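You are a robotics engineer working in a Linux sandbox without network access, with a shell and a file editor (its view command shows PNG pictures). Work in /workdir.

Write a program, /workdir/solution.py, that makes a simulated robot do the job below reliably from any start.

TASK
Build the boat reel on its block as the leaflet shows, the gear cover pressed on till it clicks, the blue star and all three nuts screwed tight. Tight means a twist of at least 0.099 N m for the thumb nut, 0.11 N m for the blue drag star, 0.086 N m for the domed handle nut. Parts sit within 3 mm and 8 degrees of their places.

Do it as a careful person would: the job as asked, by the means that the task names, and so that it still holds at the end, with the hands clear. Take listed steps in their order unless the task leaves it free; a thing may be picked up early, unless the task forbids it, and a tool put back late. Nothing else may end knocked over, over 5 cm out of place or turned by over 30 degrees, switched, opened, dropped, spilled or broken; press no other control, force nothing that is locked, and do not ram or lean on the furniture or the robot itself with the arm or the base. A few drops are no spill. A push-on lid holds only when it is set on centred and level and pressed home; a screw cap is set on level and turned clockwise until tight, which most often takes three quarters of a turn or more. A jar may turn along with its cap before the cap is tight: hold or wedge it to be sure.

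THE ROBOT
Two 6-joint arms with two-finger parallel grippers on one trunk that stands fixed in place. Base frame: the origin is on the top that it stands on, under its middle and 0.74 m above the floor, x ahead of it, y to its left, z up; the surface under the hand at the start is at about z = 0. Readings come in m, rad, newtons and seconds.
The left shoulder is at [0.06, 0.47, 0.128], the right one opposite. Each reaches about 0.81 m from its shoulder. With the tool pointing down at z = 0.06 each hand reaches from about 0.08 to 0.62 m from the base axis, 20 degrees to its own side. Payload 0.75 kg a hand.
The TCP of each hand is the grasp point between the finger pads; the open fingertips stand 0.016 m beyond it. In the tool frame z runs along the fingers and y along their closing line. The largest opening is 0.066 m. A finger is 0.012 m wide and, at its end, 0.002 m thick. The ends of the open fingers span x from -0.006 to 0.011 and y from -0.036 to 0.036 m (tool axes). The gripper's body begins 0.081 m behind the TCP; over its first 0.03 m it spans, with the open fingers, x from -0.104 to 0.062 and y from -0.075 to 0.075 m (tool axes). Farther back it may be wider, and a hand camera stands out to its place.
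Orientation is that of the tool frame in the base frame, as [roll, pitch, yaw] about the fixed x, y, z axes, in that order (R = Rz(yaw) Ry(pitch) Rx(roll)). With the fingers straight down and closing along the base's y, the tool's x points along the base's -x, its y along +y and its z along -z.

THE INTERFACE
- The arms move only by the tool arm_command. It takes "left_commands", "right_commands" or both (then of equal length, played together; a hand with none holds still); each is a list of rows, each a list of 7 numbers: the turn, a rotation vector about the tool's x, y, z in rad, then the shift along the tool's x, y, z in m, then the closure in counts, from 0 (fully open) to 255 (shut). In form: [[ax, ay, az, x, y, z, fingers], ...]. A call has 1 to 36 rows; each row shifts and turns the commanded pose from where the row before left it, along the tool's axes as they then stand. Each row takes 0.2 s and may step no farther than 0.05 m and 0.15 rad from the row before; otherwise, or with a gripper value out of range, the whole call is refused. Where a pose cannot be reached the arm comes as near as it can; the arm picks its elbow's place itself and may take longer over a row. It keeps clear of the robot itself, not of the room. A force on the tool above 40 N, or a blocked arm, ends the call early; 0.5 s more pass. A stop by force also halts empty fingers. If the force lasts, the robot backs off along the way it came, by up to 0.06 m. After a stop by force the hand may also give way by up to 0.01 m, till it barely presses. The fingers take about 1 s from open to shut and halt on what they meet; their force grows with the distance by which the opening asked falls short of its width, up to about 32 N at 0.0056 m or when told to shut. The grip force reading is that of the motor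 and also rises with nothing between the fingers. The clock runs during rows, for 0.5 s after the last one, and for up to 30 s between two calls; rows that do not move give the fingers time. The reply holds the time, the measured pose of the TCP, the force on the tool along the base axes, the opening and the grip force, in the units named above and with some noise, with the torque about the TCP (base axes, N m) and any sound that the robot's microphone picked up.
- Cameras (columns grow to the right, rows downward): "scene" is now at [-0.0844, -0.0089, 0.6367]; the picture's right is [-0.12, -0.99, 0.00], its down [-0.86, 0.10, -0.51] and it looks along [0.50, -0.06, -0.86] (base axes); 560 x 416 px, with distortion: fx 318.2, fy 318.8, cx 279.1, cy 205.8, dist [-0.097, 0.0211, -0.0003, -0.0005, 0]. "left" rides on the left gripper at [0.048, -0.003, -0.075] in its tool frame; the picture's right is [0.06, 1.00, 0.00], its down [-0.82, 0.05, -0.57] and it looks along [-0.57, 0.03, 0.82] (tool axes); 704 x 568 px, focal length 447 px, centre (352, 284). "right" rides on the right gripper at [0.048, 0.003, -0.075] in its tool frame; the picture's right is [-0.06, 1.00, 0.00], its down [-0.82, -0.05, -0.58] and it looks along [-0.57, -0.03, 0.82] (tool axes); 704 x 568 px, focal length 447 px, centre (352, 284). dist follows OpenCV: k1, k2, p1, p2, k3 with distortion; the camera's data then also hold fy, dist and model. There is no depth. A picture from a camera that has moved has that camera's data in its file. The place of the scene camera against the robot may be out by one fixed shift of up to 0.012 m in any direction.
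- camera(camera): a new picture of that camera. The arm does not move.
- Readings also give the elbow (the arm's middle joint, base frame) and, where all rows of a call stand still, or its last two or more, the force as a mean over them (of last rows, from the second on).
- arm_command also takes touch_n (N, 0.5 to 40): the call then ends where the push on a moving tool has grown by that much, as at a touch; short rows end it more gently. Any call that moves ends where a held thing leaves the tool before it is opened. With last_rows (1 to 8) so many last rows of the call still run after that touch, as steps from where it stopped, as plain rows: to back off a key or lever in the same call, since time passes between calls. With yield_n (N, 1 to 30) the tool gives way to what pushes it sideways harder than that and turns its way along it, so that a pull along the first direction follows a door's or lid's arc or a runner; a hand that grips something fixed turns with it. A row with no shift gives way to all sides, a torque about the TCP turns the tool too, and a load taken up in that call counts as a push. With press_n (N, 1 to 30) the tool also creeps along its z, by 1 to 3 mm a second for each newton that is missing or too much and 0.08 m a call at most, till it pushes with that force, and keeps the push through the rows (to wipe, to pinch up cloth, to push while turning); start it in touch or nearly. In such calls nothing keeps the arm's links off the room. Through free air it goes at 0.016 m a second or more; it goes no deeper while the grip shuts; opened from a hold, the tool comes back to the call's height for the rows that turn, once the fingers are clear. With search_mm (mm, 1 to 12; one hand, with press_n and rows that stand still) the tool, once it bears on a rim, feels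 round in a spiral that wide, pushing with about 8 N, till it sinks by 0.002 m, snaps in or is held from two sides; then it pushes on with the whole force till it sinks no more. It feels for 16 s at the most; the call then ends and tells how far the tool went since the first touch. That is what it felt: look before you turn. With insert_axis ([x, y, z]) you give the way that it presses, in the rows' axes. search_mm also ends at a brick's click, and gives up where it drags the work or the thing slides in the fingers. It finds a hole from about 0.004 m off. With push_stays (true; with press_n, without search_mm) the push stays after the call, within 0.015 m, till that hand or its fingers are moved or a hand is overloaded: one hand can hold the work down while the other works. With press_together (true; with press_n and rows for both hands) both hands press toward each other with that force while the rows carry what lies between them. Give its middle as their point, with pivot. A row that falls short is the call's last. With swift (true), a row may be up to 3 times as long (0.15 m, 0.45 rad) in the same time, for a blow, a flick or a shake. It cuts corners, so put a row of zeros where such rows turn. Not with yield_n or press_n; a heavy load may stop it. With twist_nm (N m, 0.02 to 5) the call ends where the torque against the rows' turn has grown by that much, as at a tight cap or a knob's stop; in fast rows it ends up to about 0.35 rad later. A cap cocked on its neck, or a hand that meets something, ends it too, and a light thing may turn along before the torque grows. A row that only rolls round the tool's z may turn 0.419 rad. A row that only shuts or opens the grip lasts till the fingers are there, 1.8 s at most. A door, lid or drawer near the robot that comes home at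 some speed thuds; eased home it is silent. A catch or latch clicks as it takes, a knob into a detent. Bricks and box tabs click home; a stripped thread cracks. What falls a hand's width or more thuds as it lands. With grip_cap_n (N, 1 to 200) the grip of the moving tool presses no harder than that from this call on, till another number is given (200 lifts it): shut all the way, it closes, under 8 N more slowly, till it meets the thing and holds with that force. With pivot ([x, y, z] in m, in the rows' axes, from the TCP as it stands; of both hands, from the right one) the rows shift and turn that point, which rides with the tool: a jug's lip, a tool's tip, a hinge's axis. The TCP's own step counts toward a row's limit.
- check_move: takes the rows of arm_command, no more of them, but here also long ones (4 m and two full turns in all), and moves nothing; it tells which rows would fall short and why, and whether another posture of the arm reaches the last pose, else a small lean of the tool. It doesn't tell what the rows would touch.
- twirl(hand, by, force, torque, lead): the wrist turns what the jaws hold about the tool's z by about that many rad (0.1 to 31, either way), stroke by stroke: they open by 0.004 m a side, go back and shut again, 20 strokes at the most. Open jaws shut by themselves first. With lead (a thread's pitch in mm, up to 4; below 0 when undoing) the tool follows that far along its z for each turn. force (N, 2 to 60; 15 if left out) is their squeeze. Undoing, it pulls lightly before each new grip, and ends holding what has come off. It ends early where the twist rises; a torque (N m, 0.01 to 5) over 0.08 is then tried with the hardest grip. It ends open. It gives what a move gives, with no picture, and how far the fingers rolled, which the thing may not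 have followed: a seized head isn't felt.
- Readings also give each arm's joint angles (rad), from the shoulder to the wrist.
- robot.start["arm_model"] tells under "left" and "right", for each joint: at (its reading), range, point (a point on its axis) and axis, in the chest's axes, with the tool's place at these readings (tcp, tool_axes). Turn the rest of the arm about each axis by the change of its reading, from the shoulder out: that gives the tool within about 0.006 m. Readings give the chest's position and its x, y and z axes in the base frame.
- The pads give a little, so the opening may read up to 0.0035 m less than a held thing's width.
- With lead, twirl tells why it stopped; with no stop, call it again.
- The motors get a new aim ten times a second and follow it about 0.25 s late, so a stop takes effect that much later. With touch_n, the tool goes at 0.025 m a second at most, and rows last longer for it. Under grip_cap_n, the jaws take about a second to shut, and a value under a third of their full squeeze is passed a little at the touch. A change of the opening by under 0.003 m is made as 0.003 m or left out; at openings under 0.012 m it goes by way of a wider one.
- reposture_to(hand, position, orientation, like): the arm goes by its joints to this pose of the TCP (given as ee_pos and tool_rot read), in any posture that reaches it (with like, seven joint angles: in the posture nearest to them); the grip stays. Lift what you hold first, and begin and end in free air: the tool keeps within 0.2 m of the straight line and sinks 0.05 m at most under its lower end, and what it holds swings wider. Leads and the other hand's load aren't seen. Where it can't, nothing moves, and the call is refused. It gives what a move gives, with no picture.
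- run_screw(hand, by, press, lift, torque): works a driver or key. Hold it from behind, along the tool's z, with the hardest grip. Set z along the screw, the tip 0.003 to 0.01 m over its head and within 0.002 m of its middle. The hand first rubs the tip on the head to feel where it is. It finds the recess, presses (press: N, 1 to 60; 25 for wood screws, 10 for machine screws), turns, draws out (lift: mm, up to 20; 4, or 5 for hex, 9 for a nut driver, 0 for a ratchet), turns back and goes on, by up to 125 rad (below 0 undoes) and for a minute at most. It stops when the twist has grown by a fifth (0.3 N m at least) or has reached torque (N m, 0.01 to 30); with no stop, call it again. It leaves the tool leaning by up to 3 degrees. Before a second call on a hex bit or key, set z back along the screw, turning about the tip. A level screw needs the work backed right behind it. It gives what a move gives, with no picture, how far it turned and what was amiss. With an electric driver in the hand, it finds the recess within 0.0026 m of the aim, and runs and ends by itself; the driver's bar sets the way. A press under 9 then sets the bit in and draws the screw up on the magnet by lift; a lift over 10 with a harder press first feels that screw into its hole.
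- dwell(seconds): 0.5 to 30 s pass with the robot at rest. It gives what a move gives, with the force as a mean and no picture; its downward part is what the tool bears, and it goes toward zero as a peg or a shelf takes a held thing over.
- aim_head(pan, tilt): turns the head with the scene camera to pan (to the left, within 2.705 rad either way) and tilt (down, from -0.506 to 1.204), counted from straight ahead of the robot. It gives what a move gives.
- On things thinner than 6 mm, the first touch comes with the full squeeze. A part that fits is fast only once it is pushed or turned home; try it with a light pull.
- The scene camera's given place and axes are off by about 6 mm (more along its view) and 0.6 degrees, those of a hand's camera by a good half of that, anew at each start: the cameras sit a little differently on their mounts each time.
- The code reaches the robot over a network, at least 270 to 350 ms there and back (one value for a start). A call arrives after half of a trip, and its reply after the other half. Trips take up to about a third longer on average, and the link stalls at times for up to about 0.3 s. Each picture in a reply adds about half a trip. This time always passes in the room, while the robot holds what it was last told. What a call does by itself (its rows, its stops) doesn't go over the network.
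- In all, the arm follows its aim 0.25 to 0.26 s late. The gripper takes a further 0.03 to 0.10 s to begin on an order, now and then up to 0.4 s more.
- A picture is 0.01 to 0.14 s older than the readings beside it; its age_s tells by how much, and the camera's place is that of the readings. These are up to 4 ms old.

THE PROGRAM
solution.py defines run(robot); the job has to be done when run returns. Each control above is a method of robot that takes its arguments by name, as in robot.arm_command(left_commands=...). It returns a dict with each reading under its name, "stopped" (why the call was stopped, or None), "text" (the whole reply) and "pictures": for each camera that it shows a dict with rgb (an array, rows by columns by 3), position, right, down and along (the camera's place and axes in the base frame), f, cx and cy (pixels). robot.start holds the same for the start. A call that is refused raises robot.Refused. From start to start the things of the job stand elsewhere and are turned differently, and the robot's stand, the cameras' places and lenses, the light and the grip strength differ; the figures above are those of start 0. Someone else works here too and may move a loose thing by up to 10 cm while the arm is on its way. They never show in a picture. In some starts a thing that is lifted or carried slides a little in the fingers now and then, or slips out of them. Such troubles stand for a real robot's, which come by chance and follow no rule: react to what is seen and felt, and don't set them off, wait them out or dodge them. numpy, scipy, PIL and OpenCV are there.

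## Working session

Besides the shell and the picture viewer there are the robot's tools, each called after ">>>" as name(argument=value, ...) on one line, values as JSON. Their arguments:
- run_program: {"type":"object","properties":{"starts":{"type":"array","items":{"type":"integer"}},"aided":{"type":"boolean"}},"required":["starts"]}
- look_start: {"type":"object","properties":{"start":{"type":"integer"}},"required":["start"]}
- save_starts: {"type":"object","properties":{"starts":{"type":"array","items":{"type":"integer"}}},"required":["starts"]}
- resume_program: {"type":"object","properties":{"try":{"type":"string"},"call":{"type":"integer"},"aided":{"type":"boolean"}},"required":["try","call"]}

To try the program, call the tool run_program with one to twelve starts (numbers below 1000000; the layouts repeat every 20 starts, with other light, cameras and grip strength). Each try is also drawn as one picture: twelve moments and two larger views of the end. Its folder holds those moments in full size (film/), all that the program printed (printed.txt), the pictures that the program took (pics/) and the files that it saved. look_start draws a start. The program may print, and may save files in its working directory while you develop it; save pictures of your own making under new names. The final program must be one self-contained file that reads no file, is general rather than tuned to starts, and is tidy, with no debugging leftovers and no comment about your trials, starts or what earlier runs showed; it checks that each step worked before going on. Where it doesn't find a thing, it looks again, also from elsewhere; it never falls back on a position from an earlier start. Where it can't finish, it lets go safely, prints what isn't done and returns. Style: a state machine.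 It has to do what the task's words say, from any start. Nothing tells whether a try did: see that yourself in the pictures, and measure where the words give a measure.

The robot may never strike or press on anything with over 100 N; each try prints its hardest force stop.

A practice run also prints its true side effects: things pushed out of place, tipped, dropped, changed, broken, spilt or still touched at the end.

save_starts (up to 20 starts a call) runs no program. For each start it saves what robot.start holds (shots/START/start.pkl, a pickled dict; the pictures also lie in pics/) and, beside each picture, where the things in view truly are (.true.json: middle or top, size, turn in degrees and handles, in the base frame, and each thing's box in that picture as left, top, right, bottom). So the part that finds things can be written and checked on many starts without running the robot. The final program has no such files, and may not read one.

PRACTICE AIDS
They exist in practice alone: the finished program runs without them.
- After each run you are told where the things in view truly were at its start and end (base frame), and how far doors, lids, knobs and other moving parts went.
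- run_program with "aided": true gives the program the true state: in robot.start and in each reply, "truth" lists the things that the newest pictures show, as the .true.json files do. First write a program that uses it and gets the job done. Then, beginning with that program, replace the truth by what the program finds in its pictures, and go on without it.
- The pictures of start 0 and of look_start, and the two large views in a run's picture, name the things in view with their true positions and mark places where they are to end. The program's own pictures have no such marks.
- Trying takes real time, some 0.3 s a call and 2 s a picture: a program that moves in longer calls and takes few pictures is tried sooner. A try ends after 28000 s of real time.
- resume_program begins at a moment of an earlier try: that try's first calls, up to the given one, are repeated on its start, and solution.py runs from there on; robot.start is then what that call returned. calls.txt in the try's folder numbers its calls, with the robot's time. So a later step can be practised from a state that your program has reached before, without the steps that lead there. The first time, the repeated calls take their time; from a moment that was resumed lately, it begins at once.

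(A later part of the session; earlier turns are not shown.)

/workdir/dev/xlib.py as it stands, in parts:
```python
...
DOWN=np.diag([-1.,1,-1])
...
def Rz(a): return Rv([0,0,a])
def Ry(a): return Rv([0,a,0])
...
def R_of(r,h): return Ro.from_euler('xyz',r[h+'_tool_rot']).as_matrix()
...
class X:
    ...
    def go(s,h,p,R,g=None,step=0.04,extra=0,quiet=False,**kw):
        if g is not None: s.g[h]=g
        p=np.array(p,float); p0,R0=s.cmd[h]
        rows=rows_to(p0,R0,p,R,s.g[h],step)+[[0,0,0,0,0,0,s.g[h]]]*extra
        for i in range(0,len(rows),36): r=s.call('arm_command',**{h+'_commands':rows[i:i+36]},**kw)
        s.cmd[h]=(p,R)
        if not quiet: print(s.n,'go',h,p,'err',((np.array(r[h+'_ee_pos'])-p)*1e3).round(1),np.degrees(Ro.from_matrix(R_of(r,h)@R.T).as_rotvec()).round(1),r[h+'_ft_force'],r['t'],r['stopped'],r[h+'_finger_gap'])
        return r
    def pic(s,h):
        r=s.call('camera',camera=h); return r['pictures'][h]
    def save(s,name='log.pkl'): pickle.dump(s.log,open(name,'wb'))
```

View /workdir/pics/m.png

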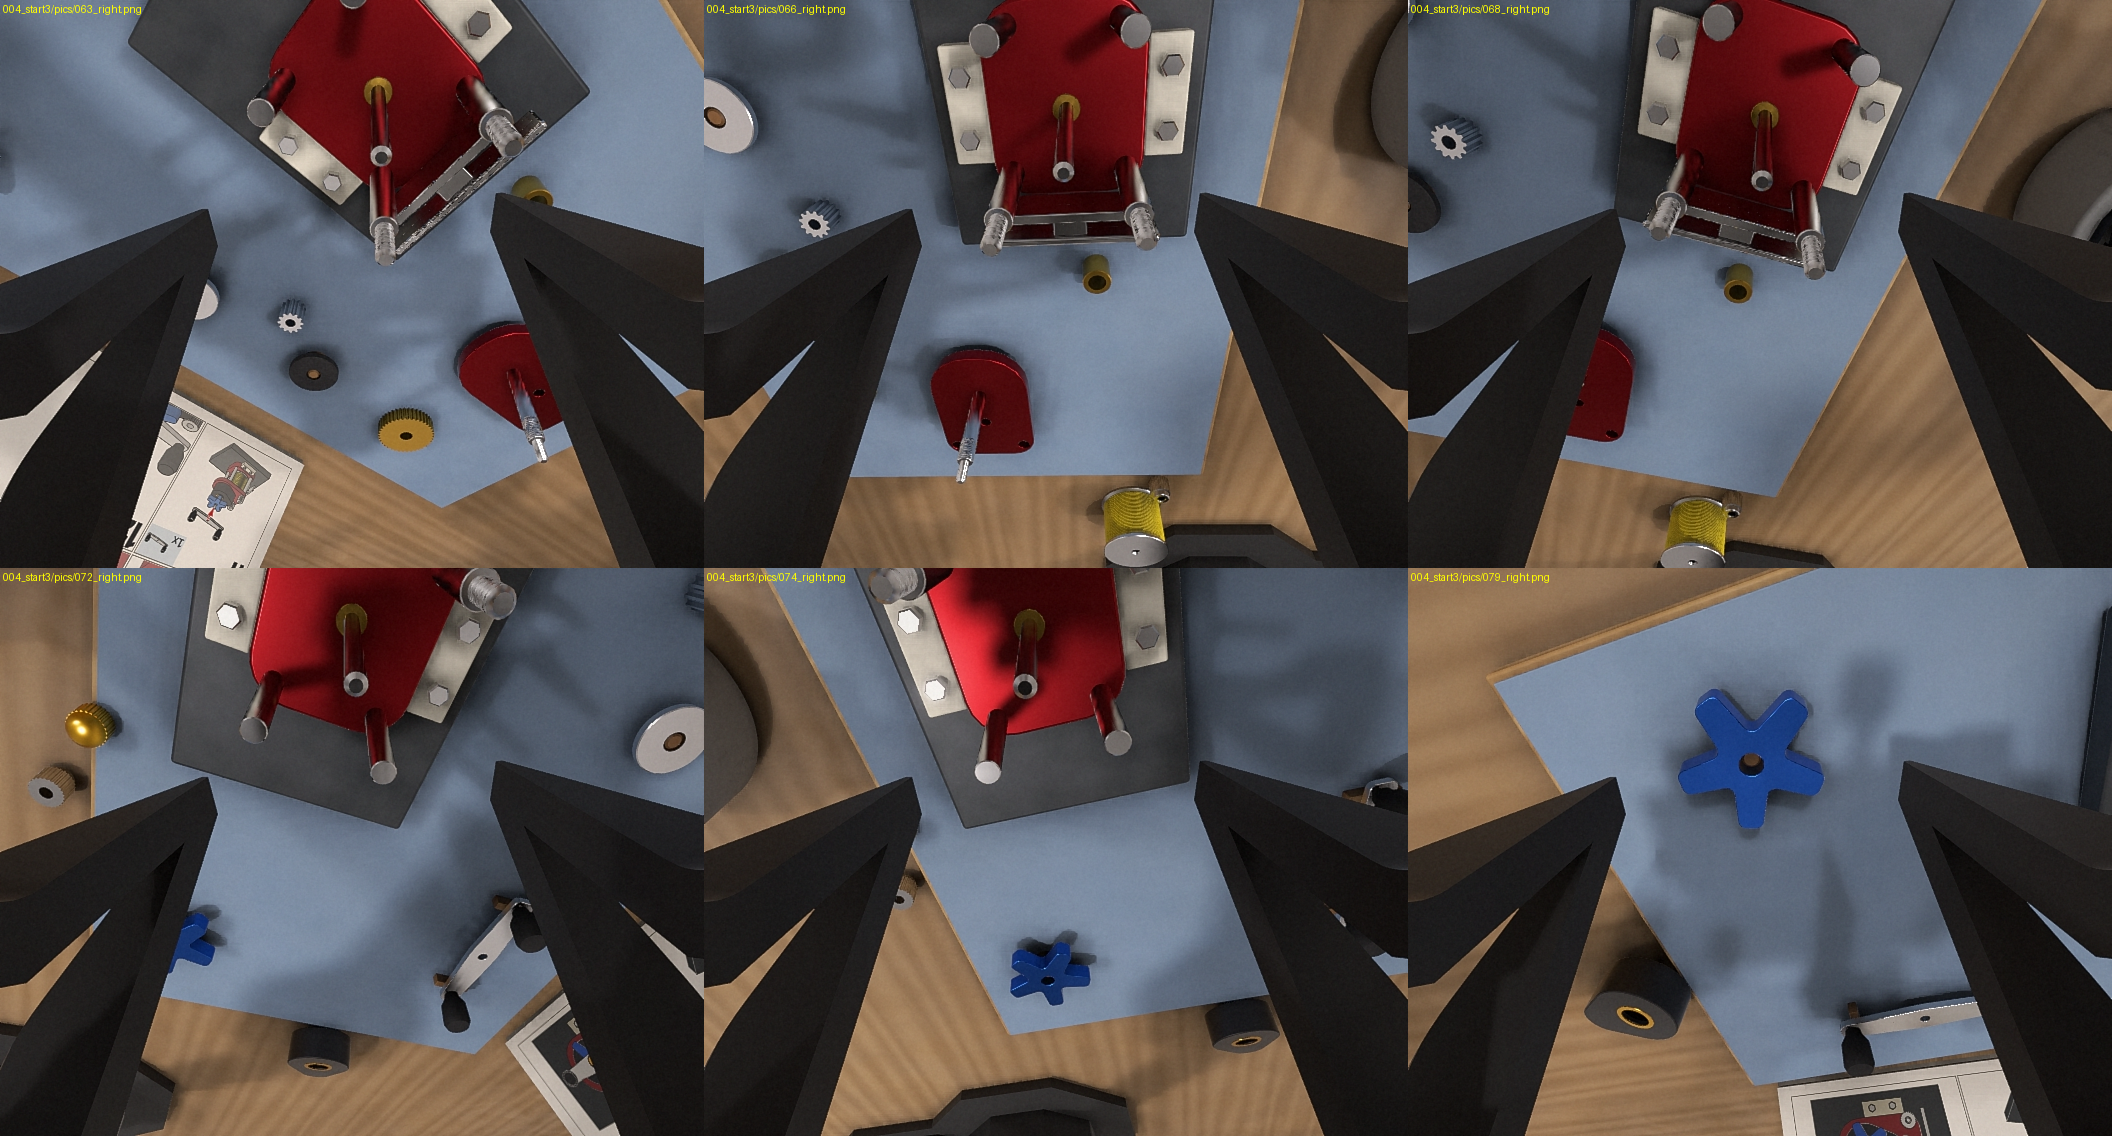

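View /workdir/pics/m2.png

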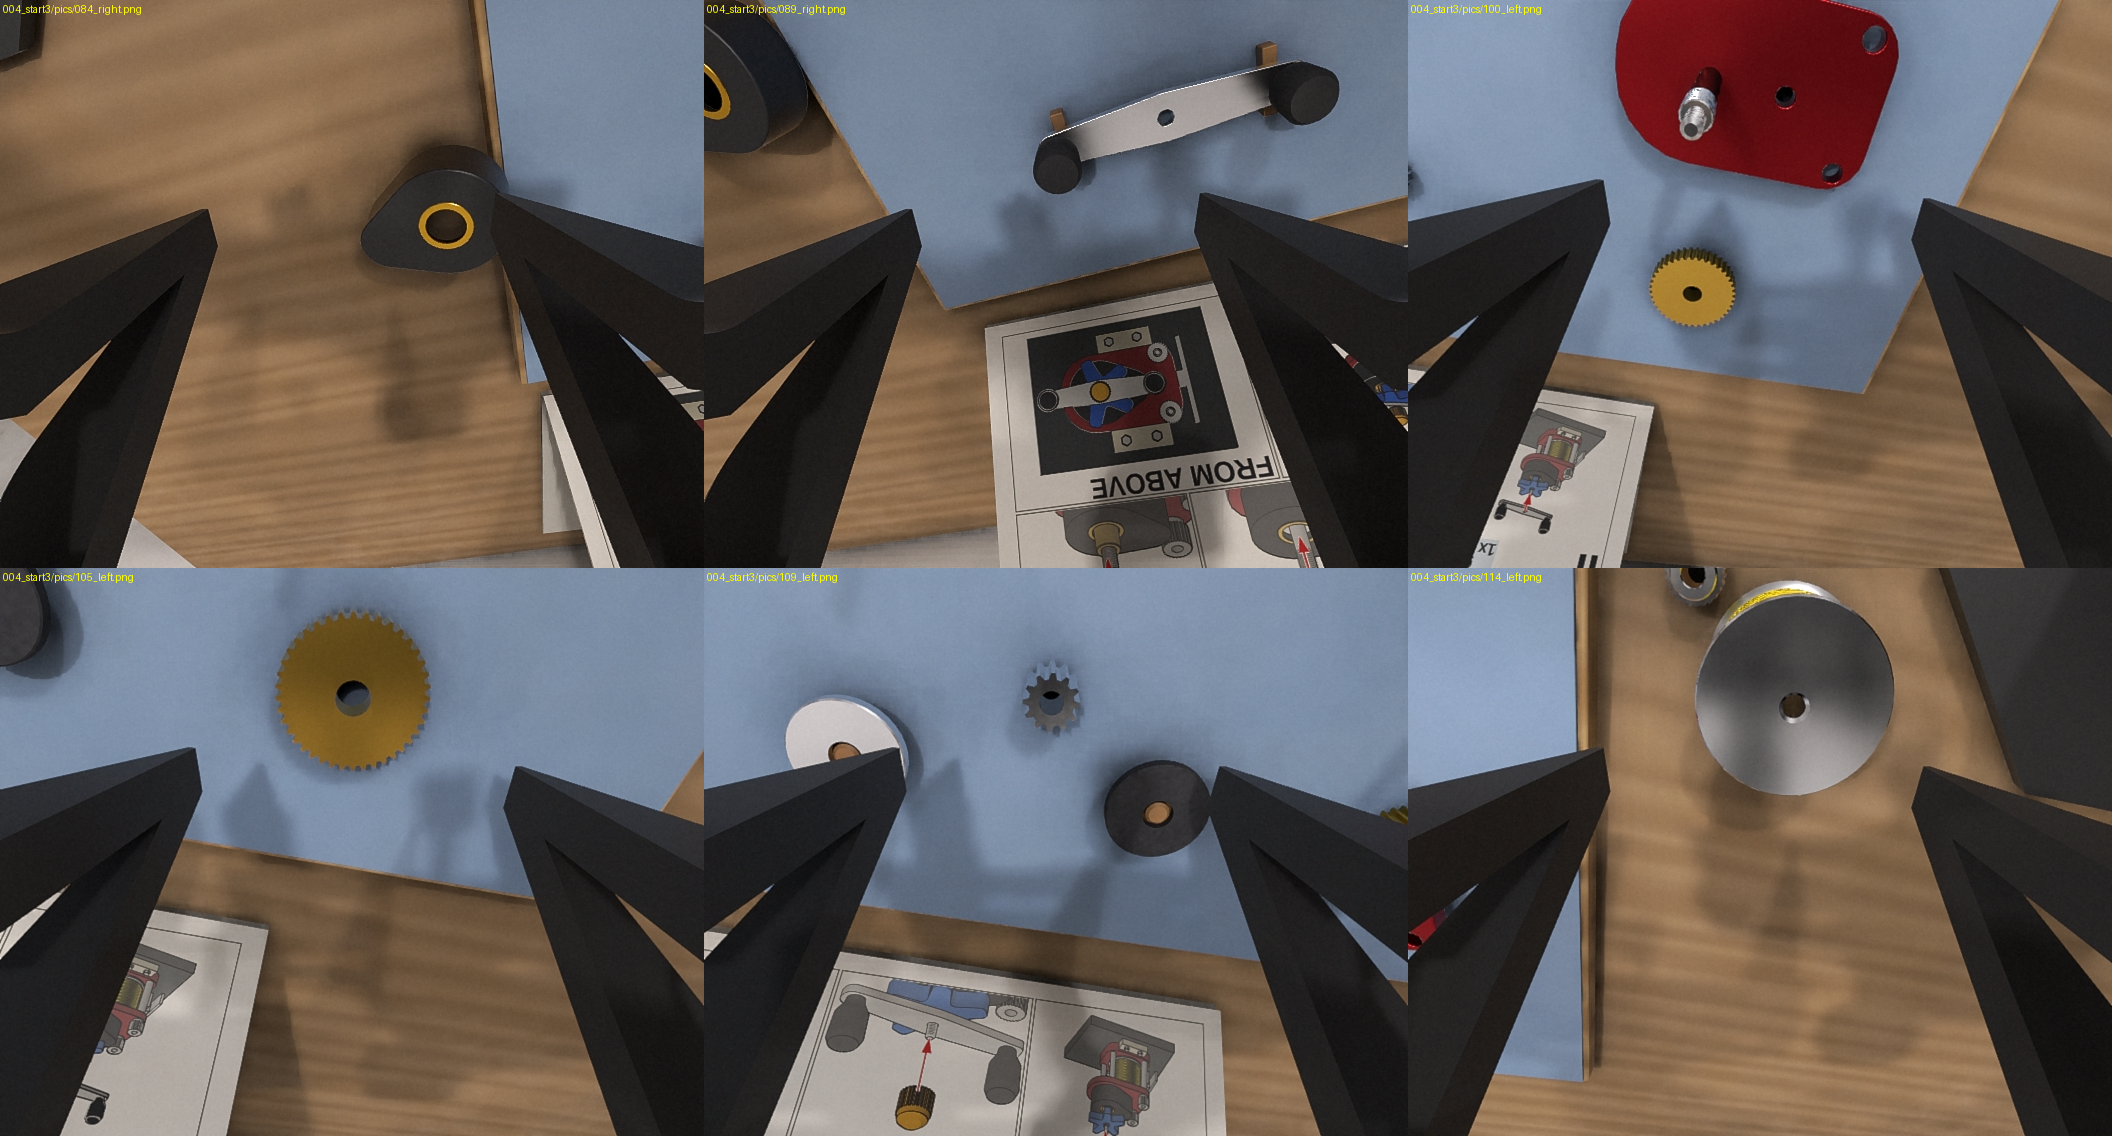

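```bash
cd /workdir; cat > dev/kin.py <<'E'
import numpy as np
from scipy.spatial.transform import Rotation as Ro
def rz(a): c,s=np.cos(a),np.sin(a); return np.array([[c,-s,0],[s,c,0],[0,0,1.]])
def ry(a): c,s=np.cos(a),np.sin(a); return np.array([[c,0,s],[0,1.,0],[-s,0,c]])
UP=np.array([0.05955,0,0.3]); L1=np.hypot(UP[0],UP[2]); A1=np.arctan2(UP[0],UP[2]); L2=0.3; L3=0.1997
def fk(h,q):
    s=1 if h=='right' else -1
    p=np.array([0.06,-0.47*s,0.128]); R=rz(s*q[0])@ry(q[1]); p=p+R@UP
    R=R@ry(q[2]); p=p+R[:,2]*L2
    R=R@rz(s*q[3])@ry(q[4])@rz(s*q[5]); return p+R[:,2]*L3,R
def ik(h,p,R):
    s=1 if h=='right' else -1
    w=p-R[:,2]*L3-np.array([0.06,-0.47*s,0.128])
    a=np.arctan2(w[1],w[0]); d=np.linalg.norm(w)
    c=(d*d-L1*L1-L2*L2)/(2*L1*L2); e=np.arccos(np.clip(c,-1,1))
    t=np.arctan2(np.hypot(w[0],w[1]),w[2])-np.arctan2(L2*np.sin(e),L1+L2*np.cos(e))
    q1=t-A1;q2=e+A1
    M=(rz(a)@ry(q1+q2)).T@R
    return np.array([s*a,q1,q2,s*np.arctan2(M[1,2],M[0,2]),np.arccos(M[2,2]),s*np.arctan2(M[2,1],-M[2,0])])
E
cat > /tmp/a.py <<'E'
import sys,pickle; sys.path.insert(0,'dev')
from kin import *; from xlib import *
L=pickle.load(open('runs/004_start3/log.pkl','rb')); st=pickle.load(open('shots/3/start.pkl','rb'))
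cmd={h:(np.array(st[h+'_ee_pos']),R_of(st,h)) for h in('left','right')}
for n,(name,kw,r,pics,_) in enumerate(L[:64],1):
    if name!='arm_command': continue
    h='left' if 'left_commands' in kw else 'right'
    p,R=cmd[h]
    for row in kw[h+'_commands']: p=p+R@row[3:6]; R=R@Rv(row[:3])
    cmd[h]=(p,R)
    q=np.delete(r[h+'_joint angles'],2); pm=np.array(r[h+'_ee_pos']); qm=ik(h,pm,R_of(r,h))
    print(n,(qm*1e3).round(1),'ik-read',np.abs((qm-q)*1e3).max().round(1),'e',((ik(h,p,R)-qm)*1e3).round(1))
    ex=[l for l in r['text'].split('\n') if not any(l.startswith(k) for k in ('t:','left_','right_','chest','head','right joints','left joints'))]
    if ex: print('    ',ex)
E
python3 /tmp/a.py
```

```text
1 [ 940.6 -287.6 1892.    -7.8 1536.   937.3] ik-read 2.0 e [ 1.4  1.   8.4  7.8 -8.2  4.7]
2 [ 961.8 -101.5 1722.4   -7.7 1528.3  956.6] ik-read 0.7 e [ -4.2   5.2 -13.1   7.7   0.4   1. ]
3 [ 932.8  574.2  738.7 -284.2 1623.7  886.9] ik-read 5.3 e [-8.  -7.1  0.2  6.5 -6.2 -5.7]
5 [ 736.8  226.  1299.5 -247.7 1378.1  759.2] ik-read 1.0 e [ -4.6 -20.9   6.1  11.7  -6.8 -10.4]
7 [ 784.5  140.  1719.4 -288.  1069.8  898.5] ik-read 2.0 e [ -1.9 -22.9   9.2   7.1  -9.8  -7. ]
9 [1214.2  136.1 1607.1  -18.9 1408.  1210.9] ik-read 1.1 e [ -5.1  -1.1 -12.2  18.9   3.7  -1.8]
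10 [1214.4  137.7 1604.6  -17.  1409.6 1211.7] ik-read 0.7 e [-5.3 -2.7 -9.7 17.   2.  -2.6]
11 [1214.3  138.4 1603.4  -17.  1410.1 1211.6] ik-read 1.0 e [-5.3 -3.4 -8.5 17.   1.5 -2.6]
12 [1214.1  137.4 1604.3  -16.3 1408.3 1211.3] ik-read 2.3 e [-5.  -2.4 -9.4 16.3  3.3 -2.2]
13 [1213.8  137.5 1603.9  -16.3 1408.6 1211. ] ik-read 1.9 e [ -7.1  -1.3 -10.5  16.3   3.4  -4.3]
14 [1211.7  139.5 1600.6  -17.  1411.8 1211. ] ik-read 1.4 e [-7.4 -2.1 -8.8 17.   0.6 -6.6]
15 [1210.7  141.8 1597.9  -17.  1412.3 1212. ] ik-read 1.0 e [ -8.7  -3.2  -7.6  17.    0.5 -10. ]
16 [1206.4  142.3 1596.1  -17.  1413.5 1208.6] ik-read 1.5 e [-6.7 -2.6 -7.4 17.  -0.3 -9. ]
17 [1203.4  142.5 1596.3  -17.  1413.1 1205.7] ik-read 1.0 e [-6.1 -1.5 -9.2 17.   0.5 -8.4]
18 [1202.3  145.2 1593.   -17.  1413.7 1204.6] ik-read 1.0 e [-7.4 -3.1 -7.5 17.   0.3 -9.6]
19 [1202.2  145.6 1592.4  -17.  1413.8 1204.4] ik-read 1.4 e [-4.9 -4.7 -5.3 17.  -0.2 -7.1]
20 [1202.3  145.9 1591.7  -17.  1414.3 1204.5] ik-read 1.1 e [-2.6 -6.1 -3.  17.  -1.1 -4.9]
21 [1203.4  146.  1591.5  -17.  1414.3 1205.6] ik-read 1.6 e [-1.4 -7.5 -1.3 17.  -1.5 -3.6]
22 [1203.6  145.9 1591.7  -17.  1414.3 1205.9] ik-read 1.9 e [ 0.7 -8.5  0.2 17.  -1.9 -1.5]
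23 [1207.5  146.4 1591.   -17.  1414.5 1209.8] ik-read 1.5 e [ -0.8 -10.2   2.4  17.   -2.5  -3.1]
24 [1210.7  145.3 1593.1  -16.9 1413.5 1212.9] ik-read 1.9 e [ -1.6 -10.3   1.8  16.9  -1.9  -3.9]
25 [1210.4  145.5 1593.2  -15.  1414.  1212.4] ik-read 1.5 e [-0.5 -7.4 -2.4 15.  -1.3 -2.4]
26 [1210.4  145.5 1593.2  -15.  1414.  1212.4] ik-read 1.5 e [ 0.4 -4.3 -6.5 15.  -0.3 -1.5]
27 [1211.7  146.3 1592.7  -15.  1413.6 1213.7] ik-read 1.4 e [ -0.   -2.1 -10.1  15.    1.1  -1.9]
28 [1213.8  150.1 1589.   -15.  1413.6 1215.7] ik-read 1.4 e [ -1.2  -2.8 -10.6  15.    2.2  -3.1]
29 [1214.   150.6 1587.7  -15.  1414.5 1215.9] ik-read 1.4 e [ -0.5  -0.2 -13.4  15.    2.4  -2.4]
30 [1214.2  157.3 1579.6  -15.  1415.8 1216.1] ik-read 1.4 e [ 0.1 -3.8 -9.5 15.   2.2 -1.8]
31 [1215.1  157.3 1577.9  -15.  1417.5 1217. ] ik-read 1.0 e [-1.6 -6.9 -3.6 15.  -0.6 -3.5]
32 [1215.5  157.7 1577.   -15.  1418.  1217.4] ik-read 1.4 e [ -2.9 -10.4   1.5  15.   -2.2  -4.8]
33 [1215.8  157.7 1577.4  -15.  1417.7 1217.6] ik-read 1.6 e [ -4.  -13.4   5.2  15.   -2.9  -5.9]
34 [1216.2  157.  1582.1  -16.4 1417.4 1218.5] ik-read 2.5 e [ -5.4 -15.8   4.7  16.4  -3.7  -7.7]
35 [1216.3  156.8 1585.4  -16.5 1417.4 1218.6] ik-read 2.6 e [ -6.3 -18.7   5.4  16.5  -4.8  -8.7]
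36 [1215.4  156.3 1590.9  -15.7 1416.  1217.4] ik-read 1.4 e [ -6.3 -21.3   4.   15.7  -4.4  -8.4]
37 [1215.3  156.  1591.6  -15.7 1415.5 1217.4] ik-read 1.4 e [ -6.2 -21.5   0.7  15.7  -0.7  -8.3]
38 [1215.2  155.7 1591.7  -15.7 1415.7 1217.3] ik-read 1.3 e [ -6.1 -21.7  -2.2  15.7   2.3  -8.2]
39 [1215.8  154.1 1594.5  -15.7 1414.5 1217.9] ik-read 2.5 e [ -6.7 -20.6  -7.7  15.7   6.7  -8.8]
40 [1215.5  154.6 1591.9  -15.2 1421.1 1217.4] ik-read 1.4 e [ -6.4 -21.6  -7.7  15.2   3.3  -8.4]
41 [1215.6  154.8 1590.8  -15.6 1426.2 1218.7] ik-read 2.7 e [ -6.5 -22.2  -9.3  15.6   1.4  -9.6]
42 [1215.4  153.5 1588.5  -15.9 1430.7 1218.5] ik-read 2.5 e [ -6.3 -21.4  -9.8  15.9   0.1  -9.4]
43 [1215.1  153.1 1587.9  -15.6 1430.7 1217. ] ik-read 1.0 e [ -6.  -20.6  -6.5  15.6  -3.   -7.9]
44 [1216.   153.3 1587.1  -17.5 1430.7 1218.2] ik-read 2.2 e [ -6.9 -20.2  -2.9  17.5  -6.3  -9.1]
45 [1215.2  154.3 1585.3  -15.2 1428.1 1217.2] ik-read 1.7 e [ -6.1 -20.8   1.6  15.2  -6.9  -8.1]
46 [1215.7  153.2 1586.3  -16.  1424.6 1217.9] ik-read 1.9 e [ -6.6 -19.2   3.3  16.   -6.6  -8.8]
47 [1215.3  151.7 1588.3  -16.5 1419.7 1218.4] ik-read 2.5 e [ -6.2 -17.2   4.   16.5  -4.9  -9.3]
48 [1215.2  152.4 1587.3  -16.1 1419.  1218.3] ik-read 2.3 e [ -6.1 -17.4   7.7  16.1  -7.4  -9.2]
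49 [1215.   152.  1588.9  -16.1 1417.8 1218.1] ik-read 2.1 e [ -6.  -17.    6.1  16.1  -6.2  -9.1]
50 [1279.6  454.  1239.8  -16.3 1463.3 1280. ] ik-read 2.3 e [ -3.1  -2.5 -12.9  16.3  -0.2  -3.5]
52 [1298.1  505.3 1156.5  -16.6 1496.3  522.9] ik-read 1.3 e [ -2.   -7.4  -5.3  16.6  -3.7 -11.7]
54 [1327.9  510.7 1149.   -16.  1494.5 -233.4] ik-read 1.5 e [ -1.2  -4.7 -11.5  16.    3.5  -9.8]
56 [1336.3  512.6 1158.1  -15.3 1492.1 -562. ] ik-read 0.9 e [  14.5  -38.2   31.8   15.3  -14.7 -387.3]
     ["right hand out of reach, approached as far as the arm can: row 4 (row 4: the arm would meet the robot's body; short by 0.002 m and 0.122 rad)"]
58 [1322.5  464.1 1257.1  -16.4 1455.5 1710.6] ik-read 0.9 e [  -5.9  -32.9    2.6   16.4   -4.9 -394. ]
59 [1295.1  404.3 1349.9  -14.9 1417.9 2468.3] ik-read 1.3 e [ -15.3   -8.9  -33.3   14.9   11.7 -403.5]
61 [1309.6  389.7 1370.1  -11.4 1410.9 3055.1] ik-read 2.9 e [  -6.9  -26.6   -3.1   11.4    0.6 -252.3]
     ['right hand out of reach, approached as far as the arm can: row 6 (row 6: joint 6 at its end (1 is at the shoulder); short by 0.003 m and 0.122 rad)']
63 [1242.8 -216.7 1912.8  -10.  1458.3 1498.6] ik-read 1.6 e [-150.4   40.6  -52.1   10.    -1.4 -406.2]
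64 [1339.5 -199.6 2040.2   -9.3 1302.8 1594.5] ik-read 1.2 e [ -86.    39.3   80.6    9.3 -121.7 -341.1]
     ["right hand out of reach, approached as far as the arm can: row 2 (row 2: the arm would meet the robot's body; short by 0.008 m and 0.0 rad)"]
```

```bash
cd /workdir; cat > solution.py <<'E'
import sys; sys.path.insert(0,'/workdir/dev')
from xlib import *
def run(robot):
    t0=time.time(); print('begin',t0%10000)
    x=X(robot)
    x.go('left',[0.3,0.4,0.25],DOWN)
    x.go('right',[0.2,-0.2,0.25],DOWN)
    x.go('right',[0.2,-0.2,0.15],DOWN)
    def chk(h,pts,R):
        p0,R0=x.cmd[h]
        rows=[list(Ro.from_matrix(R0.T@R).as_rotvec())+[0,0,0,0]]
        for p in pts:
            rows.append([0,0,0]+list(R.T@(np.array(p)-p0))+[0]); p0=np.array(p)
        r=robot.check_move(**{h+'_commands':[[float(v) for v in r] for r in rows]})
        return r['text']
    for psi in (-1.2,0,1.2,2.4):
      for p in ([0.05,-0.12],[0.05,-0.2],[0.08,-0.29],[0.11,-0.19],[0.09,-0.03],[0.18,0.0],[0.15,-0.34]):
        print(psi,p,chk('right',[p+[0.15],p+[0.1],p+[0.06],p+[0.015]],Rz(psi)@DOWN))
    print('end',time.time()%10000)
E
```

```text
(no output)
```

>>> run_program(starts=[2,19], aided=true)

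```text
start 2: the program ran to its end; ended at 15 s after 31 calls; force stops 0; side effects: none; picture: runs/005_start2/film.png
truly, at the start (base frame, m): spool with yellow line middle [0.113, 0.278, 0.026], turned -108.0 degrees; side plate middle [0.29, 0.178, 0.053], turned -90.0 degrees; steel pinion middle [0.356, -0.069, 0.021], turned -148.0 degrees; brass main gear middle [0.38, 0.17, 0.019], turned -90.0 degrees; black drag disc middle [0.375, 0.085, 0.023], turned -90.0 degrees; steel drag disc middle [0.375, 0.0, 0.023], turned -90.0 degrees; brass spacer sleeve middle [0.303, -0.262, 0.022], turned -141.0 degrees; crank handle middle [0.37, -0.15, 0.034], turned -90.0 degrees; thumb nut middle [0.234, 0.274, 0.022], turned -179.0 degrees; thumb nut middle [0.423, 0.152, 0.022], turned -40.0 degrees; black gear cover middle [0.213, -0.305, 0.011], turned 161.0 degrees; blue drag star middle [0.19, -0.196, 0.026], turned -90.0 degrees; domed handle nut middle [0.122, -0.196, 0.007], turned 45.0 degrees; boat reel frame middle [0.23, -0.008, 0.061], turned -90.0 degrees; boat reel board middle [0.29, 0.0, 0.013], turned -90.0 degrees; boat reel leaflet middle [0.572, 0.016, 0.133], turned -89.0 degrees
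truly, at the end (base frame, m): spool with yellow line middle [0.113, 0.278, 0.026], turned -108.0 degrees; side plate middle [0.29, 0.178, 0.053], turned -90.0 degrees; steel pinion middle [0.356, -0.069, 0.021], turned -148.0 degrees; brass main gear middle [0.38, 0.17, 0.019], turned -90.0 degrees; black drag disc middle [0.375, 0.085, 0.023], turned -90.0 degrees; steel drag disc middle [0.375, 0.0, 0.023], turned -90.0 degrees; brass spacer sleeve middle [0.303, -0.262, 0.022], turned -141.0 degrees; crank handle middle [0.37, -0.15, 0.034], turned -90.0 degrees; thumb nut middle [0.234, 0.274, 0.022], turned -179.0 degrees; thumb nut middle [0.423, 0.152, 0.022], turned -40.0 degrees; black gear cover middle [0.213, -0.305, 0.011], turned 161.0 degrees; blue drag star middle [0.19, -0.196, 0.026], turned -90.0 degrees; domed handle nut middle [0.122, -0.196, 0.007], turned 45.0 degrees; boat reel frame middle [0.23, -0.008, 0.061], turned -90.0 degrees; boat reel board middle [0.29, 0.0, 0.013], turned -90.0 degrees; boat reel leaflet middle [0.572, 0.016, 0.133], turned -89.0 degrees
9] right hand would fall short: row 2, 3, 4, 5 (row 2: the arm would meet the robot's body; short by 0.034 m and 0.0 rad; no clear posture reaches the last pose from here; it does with the tool turned by [-0.105, 0.244, 0.0] rad about the base axes)
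1.2 [0.11, -0.19] right hand would fall short: row 2, 3, 4, 5 (row 2: the arm would meet the robot's body; short by 0.017 m and 0.0 rad; no clear posture reaches the last pose from here; it does with the tool turned by [-0.105, 0.244, 0.0] rad about the base axes)
1.2 [0.09, -0.03] right hand would fall short: row 2, 3, 4, 5 (row 2: the arm would meet the robot's body; short by 0.1 m and 0.0 rad; no clear posture reaches the last pose from here; it does with the tool turned by [-0.209, 0.471, 0.0] rad about the base axes)
1.2 [0.18, 0.0] every row is in reach
1.2 [0.15, -0.34] every row is in reach
2.4 [0.05, -0.12] right hand would fall short: row 2, 3, 4, 5 (row 2: the arm would meet the robot's body; short by 0.095 m and 0.0 rad; no clear posture reaches the last pose from here; it does with the tool turned by [-0.017, 0.524, 0.0] rad about the base axes)
2.4 [0.05, -0.2] right hand would fall short: row 2, 3, 4, 5 (row 2: the arm would meet the robot's body; short by 0.076 m and 0.0 rad; no clear posture reaches the last pose from here; it does with the tool turned by [-0.017, 0.524, 0.0] rad about the base axes)
2.4 [0.08, -0.29] right hand would fall short: row 2, 3, 4, 5 (row 2: the arm would meet the robot's body; short by 0.038 m and 0.0 rad; no clear posture reaches the last pose from here; it does with the tool turned by [-0.192, 0.175, 0.0] rad about the base axes)
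2.4 [0.11, -0.19] right hand would fall short: row 2, 3, 4, 5 (row 2: the arm would meet the robot's body; short by 0.018 m and 0.0 rad; no clear posture reaches the last pose from here; it does with the tool turned by [-0.192, 0.175, 0.0] rad about the base axes)
2.4 [0.09, -0.03] right hand would fall short: row 2, 3, 4, 5 (row 2: the arm would meet the robot's body; short by 0.101 m and 0.0 rad; no clear posture reaches the last pose from here; it does with the tool turned by [-0.017, 0.524, 0.0] rad about the base axes)
2.4 [0.18, 0.0] every row is in reach
2.4 [0.15, -0.34] right hand would fall short: row 4, 5 (row 4: the arm would meet the robot's body; short by 0.012 m and 0.0 rad; no clear posture reaches the last pose from here; it does with the tool turned by [-0.524, -0.017, 0.0] rad about the base axes)
end 7659.070218086243

start 19: the program ran to its end; ended at 16 s after 31 calls; force stops 0; side effects: none; picture: runs/005_start19/film.png
truly, at the start (base frame, m): spool with yellow line middle [0.459, 0.234, 0.034], turned -146.0 degrees; side plate middle [0.34, 0.178, 0.053], turned -90.0 degrees; steel pinion middle [0.42, -0.06, 0.021], turned 94.0 degrees; brass main gear middle [0.43, 0.17, 0.019], turned -90.0 degrees; black drag disc middle [0.425, 0.085, 0.023], turned -90.0 degrees; steel drag disc middle [0.425, 0.0, 0.023], turned -90.0 degrees; brass spacer sleeve middle [0.194, -0.065, 0.022], turned 0.0 degrees; crank handle middle [0.42, -0.15, 0.034], turned -90.0 degrees; thumb nut middle [0.314, 0.304, 0.008], turned 124.0 degrees; thumb nut middle [0.18, 0.164, 0.007], turned -90.0 degrees; black gear cover middle [0.388, -0.302, 0.018], turned 98.0 degrees; blue drag star middle [0.24, -0.196, 0.026], turned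 -90.0 degrees; domed handle nut middle [0.284, -0.14, 0.021], turned -158.0 degrees; boat reel frame middle [0.28, -0.008, 0.061], turned -90.0 degrees; boat reel board middle [0.34, 0.0, 0.013], turned -90.0 degrees; boat reel leaflet middle [0.61, -0.006, 0.133], turned -90.0 degrees
truly, at the end (base frame, m): spool with yellow line middle [0.459, 0.234, 0.034], turned -146.0 degrees; side plate middle [0.34, 0.178, 0.053], turned -90.0 degrees; steel pinion middle [0.42, -0.06, 0.021], turned 94.0 degrees; brass main gear middle [0.43, 0.17, 0.019], turned -90.0 degrees; black drag disc middle [0.425, 0.085, 0.023], turned -90.0 degrees; steel drag disc middle [0.425, 0.0, 0.023], turned -90.0 degrees; brass spacer sleeve middle [0.194, -0.065, 0.022], turned 0.0 degrees; crank handle middle [0.42, -0.15, 0.034], turned -90.0 degrees; thumb nut middle [0.314, 0.304, 0.008], turned 124.0 degrees; thumb nut middle [0.18, 0.164, 0.007], turned -90.0 degrees; black gear cover middle [0.388, -0.302, 0.018], turned 98.0 degrees; blue drag star middle [0.24, -0.196, 0.026], turned -90.0 degrees; domed handle nut middle [0.284, -0.14, 0.021], turned -158.0 degrees; boat reel frame middle [0.28, -0.008, 0.061], turned -90.0 degrees; boat reel board middle [0.34, 0.0, 0.013], turned -90.0 degrees
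 hand would fall short: row 2, 3, 4, 5 (row 2: the arm would meet the robot's body; short by 0.034 m and 0.0 rad; no clear posture reaches the last pose from here; it does with the tool turned by [-0.105, 0.244, 0.0] rad about the base axes)
1.2 [0.11, -0.19] right hand would fall short: row 2, 3, 4, 5 (row 2: the arm would meet the robot's body; short by 0.017 m and 0.0 rad; no clear posture reaches the last pose from here; it does with the tool turned by [-0.105, 0.244, 0.0] rad about the base axes)
1.2 [0.09, -0.03] right hand would fall short: row 2, 3, 4, 5 (row 2: the arm would meet the robot's body; short by 0.098 m and 0.0 rad; no clear posture reaches the last pose from here; it does with the tool turned by [-0.209, 0.471, 0.0] rad about the base axes)
1.2 [0.18, 0.0] every row is in reach
1.2 [0.15, -0.34] every row is in reach
2.4 [0.05, -0.12] right hand would fall short: row 2, 3, 4, 5 (row 2: the arm would meet the robot's body; short by 0.095 m and 0.0 rad; no clear posture reaches the last pose from here; it does with the tool turned by [-0.017, 0.524, 0.017] rad about the base axes)
2.4 [0.05, -0.2] right hand would fall short: row 2, 3, 4, 5 (row 2: the arm would meet the robot's body; short by 0.076 m and 0.0 rad; no clear posture reaches the last pose from here; it does with the tool turned by [-0.017, 0.524, 0.017] rad about the base axes)
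2.4 [0.08, -0.29] right hand would fall short: row 2, 3, 4, 5 (row 2: the arm would meet the robot's body; short by 0.039 m and 0.0 rad; no clear posture reaches the last pose from here; it does with the tool turned by [-0.192, 0.175, 0.0] rad about the base axes)
2.4 [0.11, -0.19] right hand would fall short: row 2, 3, 4, 5 (row 2: the arm would meet the robot's body; short by 0.018 m and 0.0 rad; no clear posture reaches the last pose from here; it does with the tool turned by [-0.192, 0.175, 0.0] rad about the base axes)
2.4 [0.09, -0.03] right hand would fall short: row 2, 3, 4, 5 (row 2: the arm would meet the robot's body; short by 0.102 m and 0.0 rad; no clear posture reaches the last pose from here; it does with the tool turned by [-0.017, 0.524, 0.017] rad about the base axes)
2.4 [0.18, 0.0] every row is in reach
2.4 [0.15, -0.34] right hand would fall short: row 4, 5 (row 4: the arm would meet the robot's body; short by 0.011 m and 0.0 rad; no clear posture reaches the last pose from here; it does with the tool turned by [-0.524, -0.017, 0.0] rad about the base axes)
end 7657.662331104279
```

```bash
cd /workdir; head -1 runs/005_start19/printed.txt; sed -e 's/right hand would fall short//; s/the arm would meet the robot.s body/BODY/; s/no clear posture reaches the last pose from here//; s/rad about the base axes//; s/it does with the tool//' runs/005_start2/printed.txt | head -20
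```

```text
begin 7638.2385268211365
begin 7640.597428321838
1 go left [0.3  0.4  0.25] err [ 1.9 -1.  -3.5] [-0.5 -0.1 -0. ] [8.3, -1.9, 2.8] 2.1 None 0.066
2 go right [ 0.2  -0.2   0.25] err [ 1.8  2.5 -1.2] [-0.  -0.   0.2] [3.7, 8.0, 3.3] 3.8 None 0.066
3 go right [ 0.2  -0.2   0.15] err [0.2 1.9 5.5] [ 0.4 -0.3  0.1] [-0.8, -0.8, 3.5] 5.2 None 0.066
-1.2 [0.05, -0.12] : row 2, 3, 4, 5 (row 2: BODY; short by 0.094 m and 0.0 rad; ;  turned by [0.209, 0.471, 0.017] )
-1.2 [0.05, -0.2] : row 2, 3, 4, 5 (row 2: BODY; short by 0.074 m and 0.0 rad; ;  turned by [-0.192, 0.489, 0.0] )
-1.2 [0.08, -0.29] : row 2, 3, 4, 5 (row 2: BODY; short by 0.034 m and 0.0 rad; ;  turned by [-0.087, 0.244, 0.0] )
-1.2 [0.11, -0.19] : row 2, 3, 4, 5 (row 2: BODY; short by 0.017 m and 0.0 rad; ;  turned by [-0.087, 0.244, 0.0] )
-1.2 [0.09, -0.03] : row 2, 3, 4, 5 (row 2: BODY; short by 0.1 m and 0.0 rad; ;  turned by [-0.192, 0.489, 0.0] )
-1.2 [0.18, 0.0] every row is in reach
-1.2 [0.15, -0.34] : row 5 (row 5: BODY; short by 0.041 m and 0.0 rad; ;  turned by [-0.244, -0.087, 0.0] )
0 [0.05, -0.12] : row 2, 3, 4, 5 (row 2: BODY; short by 0.095 m and 0.0 rad; ;  turned by [0.0, 0.524, 0.0] )
0 [0.05, -0.2] : row 2, 3, 4, 5 (row 2: BODY; short by 0.076 m and 0.0 rad; ;  turned by [0.0, 0.524, 0.0] )
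0 [0.08, -0.29] : row 2, 3, 4, 5 (row 2: BODY; short by 0.037 m and 0.0 rad; ;  turned by [-0.192, 0.192, 0.0] )
0 [0.11, -0.19] : row 2, 3, 4, 5 (row 2: BODY; short by 0.017 m and 0.0 rad; ;  turned by [-0.192, 0.192, 0.0] )
0 [0.09, -0.03] : row 2, 3, 4, 5 (row 2: BODY; short by 0.1 m and 0.0 rad; ;  turned by [0.0, 0.524, 0.0] )
0 [0.18, 0.0] every row is in reach
0 [0.15, -0.34] : row 4, 5 (row 4: BODY; short by 0.015 m and 0.0 rad; ;  turned by [-0.524, 0.0, 0.0] )
1.2 [0.05, -0.12] : row 2, 3, 4, 5 (row 2: BODY; short by 0.094 m and 0.0 rad; ;  turned by [0.192, 0.489, 0.017] )
1.2 [0.05, -0.2] : row 2, 3, 4, 5 (row 2: BODY; short by 0.074 m and 0.0 rad; ;  turned by [-0.209, 0.471, 0.0] )
```

```bash
cd /workdir; cat > solution.py <<'E'
import sys,re; sys.path.insert(0,'/workdir/dev')
from xlib import *
from kin import *
def run(robot):
    x=X(robot)
    f=open('out.txt','w')
    x.go('left',[0.3,0.47,0.25],DOWN,quiet=True)
    x.go('right',[0.3,-0.47,0.25],DOWN,quiet=True)
    def chk(h,pts,R):
        p0,R0=x.cmd[h]
        rows=[list(Ro.from_matrix(R0.T@R).as_rotvec())+[0,0,0,0]]
        for p in pts:
            rows.append([0,0,0]+list(R.T@(np.array(p)-p0))+[0]); p0=np.array(p)
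        r=robot.check_move(**{h+'_commands':[[float(v) for v in r] for r in rows]})
        return r['text']
    for h,s in (('left',-1),('right',1)):
      for r in (0.15,0.2,0.3,0.4,0.45,0.5,0.55):
        for z in (0.01,0.1,0.17):
            A=[30,60]+list(np.arange(72,100,1.))
            pts=[[0.06+r*np.cos(np.radians(a)),-0.47*s+s*r*np.sin(np.radians(a)),z] for a in A]
            t=chk(h,pts,DOWN)
            m=re.search(r'\(row (\d+): ([^;]*); short by ([\d.]+)',t)
            print(h,r,z,(A[int(m[1])-2],m[2],m[3],t[-90:]) if m else t,file=f)
    f.close()
E
```

```text
(no output)
```

>>> run_program(starts=[3], aided=true)

```text
start 3: the program ran to its end; ended at 18 s after 44 calls; force stops 0; side effects: none; picture: runs/006_start3/film.png
truly, at the start (base frame, m): spool with yellow line middle [0.141, 0.334, 0.02], turned 88.0 degrees; side plate middle [0.24, 0.178, 0.053], turned -90.0 degrees; steel pinion middle [0.3, 0.049, 0.021], turned 58.0 degrees; brass main gear middle [0.33, 0.17, 0.019], turned -90.0 degrees; black drag disc middle [0.325, 0.085, 0.023], turned -90.0 degrees; steel drag disc middle [0.325, 0.0, 0.023], turned -90.0 degrees; brass spacer sleeve middle [0.169, 0.085, 0.022], turned 119.0 degrees; crank handle middle [0.32, -0.15, 0.034], turned -90.0 degrees; thumb nut middle [0.072, -0.122, 0.008], turned -120.0 degrees; thumb nut middle [0.12, 0.303, 0.008], turned -149.0 degrees; black gear cover middle [0.263, -0.303, 0.018], turned 103.0 degrees; blue drag star middle [0.14, -0.196, 0.026], turned -90.0 degrees; domed handle nut middle [0.093, -0.078, 0.021], turned -177.0 degrees; boat reel leaflet middle [0.518, -0.056, 0.133], turned -93.0 degrees
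truly, at the end (base frame, m): spool with yellow line middle [0.141, 0.334, 0.02], turned 88.0 degrees; side plate middle [0.24, 0.178, 0.053], turned -90.0 degrees; steel pinion middle [0.3, 0.049, 0.021], turned 58.0 degrees; brass main gear middle [0.33, 0.17, 0.019], turned -90.0 degrees; black drag disc middle [0.325, 0.085, 0.023], turned -90.0 degrees; steel drag disc middle [0.325, 0.0, 0.023], turned -90.0 degrees; brass spacer sleeve middle [0.169, 0.085, 0.022], turned 119.0 degrees; crank handle middle [0.32, -0.15, 0.034], turned -90.0 degrees; thumb nut middle [0.072, -0.122, 0.008], turned -120.0 degrees; thumb nut middle [0.12, 0.303, 0.008], turned -149.0 degrees; black gear cover middle [0.263, -0.303, 0.018], turned 103.0 degrees; blue drag star middle [0.14, -0.196, 0.026], turned -90.0 degrees; domed handle nut middle [0.093, -0.078, 0.021], turned -177.0 degrees
```

```bash
cd /workdir; cut -c1-100 runs/006_start3/out.txt
```

```text
left 0.15 0.01 (30, "the arm would meet the robot's body", '0.013', "ot's body; short by 0.013 m and
left 0.15 0.1 (np.float64(78.0), "the arm would meet the robot's body", '0.003', 'pose from here; it
left 0.15 0.17 (np.float64(78.0), "the arm would meet the robot's body", '0.004', 'e from here; it d
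left 0.2 0.01 (np.float64(78.0), "the arm would meet the robot's body", '0.004', 'pose from here; it
left 0.2 0.1 (np.float64(78.0), "the arm would meet the robot's body", '0.004', 'e from here; it doe
left 0.2 0.17 (np.float64(78.0), "the arm would meet the robot's body", '0.005', 'e from here; it do
left 0.3 0.01 (np.float64(78.0), "the arm would meet the robot's body", '0.005', "ot's body; short b
left 0.3 0.1 (np.float64(78.0), "the arm would meet the robot's body", '0.007', "ot's body; short by
left 0.3 0.17 (np.float64(78.0), "the arm would meet the robot's body", '0.007', "ot's body; short b
left 0.4 0.01 (np.float64(78.0), "the arm would meet the robot's body", '0.007', "ot's body; short b
left 0.4 0.1 (np.float64(78.0), "the arm would meet the robot's body", '0.008', "ot's body; short by
left 0.4 0.17 (np.float64(78.0), "the arm would meet the robot's body", '0.01', "bot's body; short b
left 0.45 0.01 (np.float64(78.0), "the arm would meet the robot's body", '0.008', "ot's body; short 
left 0.45 0.1 (np.float64(78.0), "the arm would meet the robot's body", '0.01', "bot's body; short b
left 0.45 0.17 (np.float64(78.0), "the arm would meet the robot's body", '0.011', "ot's body; short 
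left 0.5 0.01 (np.float64(78.0), "the arm would meet the robot's body", '0.01', "bot's body; short b
left 0.5 0.1 (np.float64(78.0), "the arm would meet the robot's body", '0.011', "ot's body; short by
left 0.5 0.17 (np.float64(78.0), "the arm would meet the robot's body", '0.011', "ot's body; short b
left 0.55 0.01 (np.float64(78.0), "the arm would meet the robot's body", '0.011', "ot's body; short 
left 0.55 0.1 (np.float64(78.0), "the arm would meet the robot's body", '0.012', "ot's body; short b
left 0.55 0.17 (np.float64(78.0), "the arm would meet the robot's body", '0.012', "ot's body; short 
right 0.15 0.01 (30, "the arm would meet the robot's body", '0.013', "ot's body; short by 0.013 m an
right 0.15 0.1 (60, "the arm would meet the robot's body", '0.032', 'pose from here; it does with th
right 0.15 0.17 (np.float64(78.0), "the arm would meet the robot's body", '0.004', 'pose from here; 
right 0.2 0.01 (np.float64(78.0), "the arm would meet the robot's body", '0.004', 'pose from here; i
right 0.2 0.1 (np.float64(78.0), "the arm would meet the robot's body", '0.005', 'pose from here; it
right 0.2 0.17 (np.float64(78.0), "the arm would meet the robot's body", '0.006', 'pose from here; i
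right 0.3 0.01 (np.float64(78.0), "the arm would meet the robot's body", '0.006', "ot's body; short 
right 0.3 0.1 (np.float64(78.0), "the arm would meet the robot's body", '0.007', "ot's body; short b
right 0.3 0.17 (np.float64(78.0), "the arm would meet the robot's body", '0.008', "ot's body; short 
right 0.4 0.01 (np.float64(78.0), "the arm would meet the robot's body", '0.008', "ot's body; short 
right 0.4 0.1 (np.float64(78.0), "the arm would meet the robot's body", '0.009', "ot's body; short b
right 0.4 0.17 (np.float64(77.0), "the arm would meet the robot's body", '0.003', "ot's body; short 
right 0.45 0.01 (np.float64(78.0), "the arm would meet the robot's body", '0.009', "ot's body; short
right 0.45 0.1 (np.float64(78.0), "the arm would meet the robot's body", '0.01', "bot's body; short 
right 0.45 0.17 (np.float64(78.0), "the arm would meet the robot's body", '0.011', "ot's body; short
right 0.5 0.01 (np.float64(78.0), "the arm would meet the robot's body", '0.01', "bot's body; short 
right 0.5 0.1 (np.float64(78.0), "the arm would meet the robot's body", '0.011', "ot's body; short b
right 0.5 0.17 (np.float64(77.0), "the arm would meet the robot's body", '0.003', "ot's body; short 
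right 0.55 0.01 (np.float64(78.0), "the arm would meet the robot's body", '0.011', "ot's body; short
right 0.55 0.1 (np.float64(78.0), "the arm would meet the robot's body", '0.012', "ot's body; short 
right 0.55 0.17 (np.float64(77.0), "the arm would meet the robot's body", '0.004', "ot's body; short
```

```bash
cd /workdir; sed -n '4p;7p;10p;13p;37p' runs/006_start3/out.txt; cat > solution.py <<'E'
import sys,re; sys.path.insert(0,'/workdir/dev')
from xlib import *
from kin import *
def run(robot):
    x=X(robot)
    f=open('out.txt','w')
    x.go('left',[0.3,0.47,0.25],DOWN,quiet=True)
    x.go('right',[0.3,-0.47,0.25],DOWN,quiet=True)
    def chk(h,pts,R):
        p0,R0=x.cmd[h]
        rows=[list(Ro.from_matrix(R0.T@R).as_rotvec())+[0,0,0,0]]
        for p in pts:
            rows.append([0,0,0]+list(R.T@(np.array(p)-p0))+[0]); p0=np.array(p)
        r=robot.check_move(**{h+'_commands':[[float(v) for v in r] for r in rows]})
        return r['text']
    for h,s in (('left',-1),):
      for r in (0.25,0.4):
        for a in (78,82,86,90,94,100):
            A=[30,60,a]
            pts=[[0.06+r*np.cos(np.radians(a)),-0.47*s+s*r*np.sin(np.radians(a)),0.06] for a in A]
            t=chk(h,pts,DOWN)
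            print(h,r,a,t[30:],file=f)
    f.close()
    # survey for the geometry of the frame and for the arm's errors
    B=np.array([0.29,0.0,0]); F=B+[-0.06,0,0]
    import contextlib
    with open('moves.txt','w') as g, contextlib.redirect_stdout(g):
      for h,s in (('left',-1),('right',1)):
        x.go(h,F+[0,-0.1*s,0.2],DOWN); x.pic(h)
        for psi in (0,0.8,1.57,2.4,3.14,3.9,-0.8,-1.4):
            a=psi*s
            cur=getattr(x,'a_'+h,0)
            for k in np.linspace(cur,a,int(abs(a-cur)/2)+2)[1:-1]: x.go(h,F+[0,0,0.16],Rz(k)@DOWN)
            setattr(x,'a_'+h,a)
            x.go(h,F+Rz(a)@[-0.015,0,0]+[0,-0.015*s,0.15],Rz(a)@DOWN); x.pic(h)
        for p,psi,tilt in (([0.0,-0.12,0.10],1.57,0.5),([-0.02,-0.1,0.16],1.57,0.2),([0.1,-0.05,0.13],2.6,0.4),([0,-0.2,0.25],1.2,0),([0.1,-0.2,0.2],2.,0),([-0.07,-0.15,0.15],0.8,0.0)):
            p=np.array(p)*[1,s,1]
            x.go(h,F+p+[0,0,0.05],Rz(psi*s)@DOWN)
            x.go(h,F+p,Rz(psi*s)@Ry(-tilt)@DOWN); x.pic(h)
        for c in (60,120,180,255,0):
            x.go(h,*x.cmd[h],g=c,extra=3); x.pic(h)
        x.go(h,[0.25,-0.35*s,0.25],DOWN)
    x.save()
E
```

```text
left 0.2 0.01 (np.float64(78.0), "the arm would meet the robot's body", '0.004', 'pose from here; it does with the tool turned by [0.0, 0.524, 0.0] rad about the base axes)')
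left 0.3 0.01 (np.float64(78.0), "the arm would meet the robot's body", '0.005', "ot's body; short by 0.005 m and 0.0 rad; no clear posture reaches the last pose from here)")
left 0.4 0.01 (np.float64(78.0), "the arm would meet the robot's body", '0.007', "ot's body; short by 0.007 m and 0.0 rad; no clear posture reaches the last pose from here)")
left 0.45 0.01 (np.float64(78.0), "the arm would meet the robot's body", '0.008', "ot's body; short by 0.008 m and 0.0 rad; no clear posture reaches the last pose from here)")
right 0.5 0.01 (np.float64(78.0), "the arm would meet the robot's body", '0.01', "bot's body; short by 0.01 m and 0.0 rad; no clear posture reaches the last pose from here)")
```

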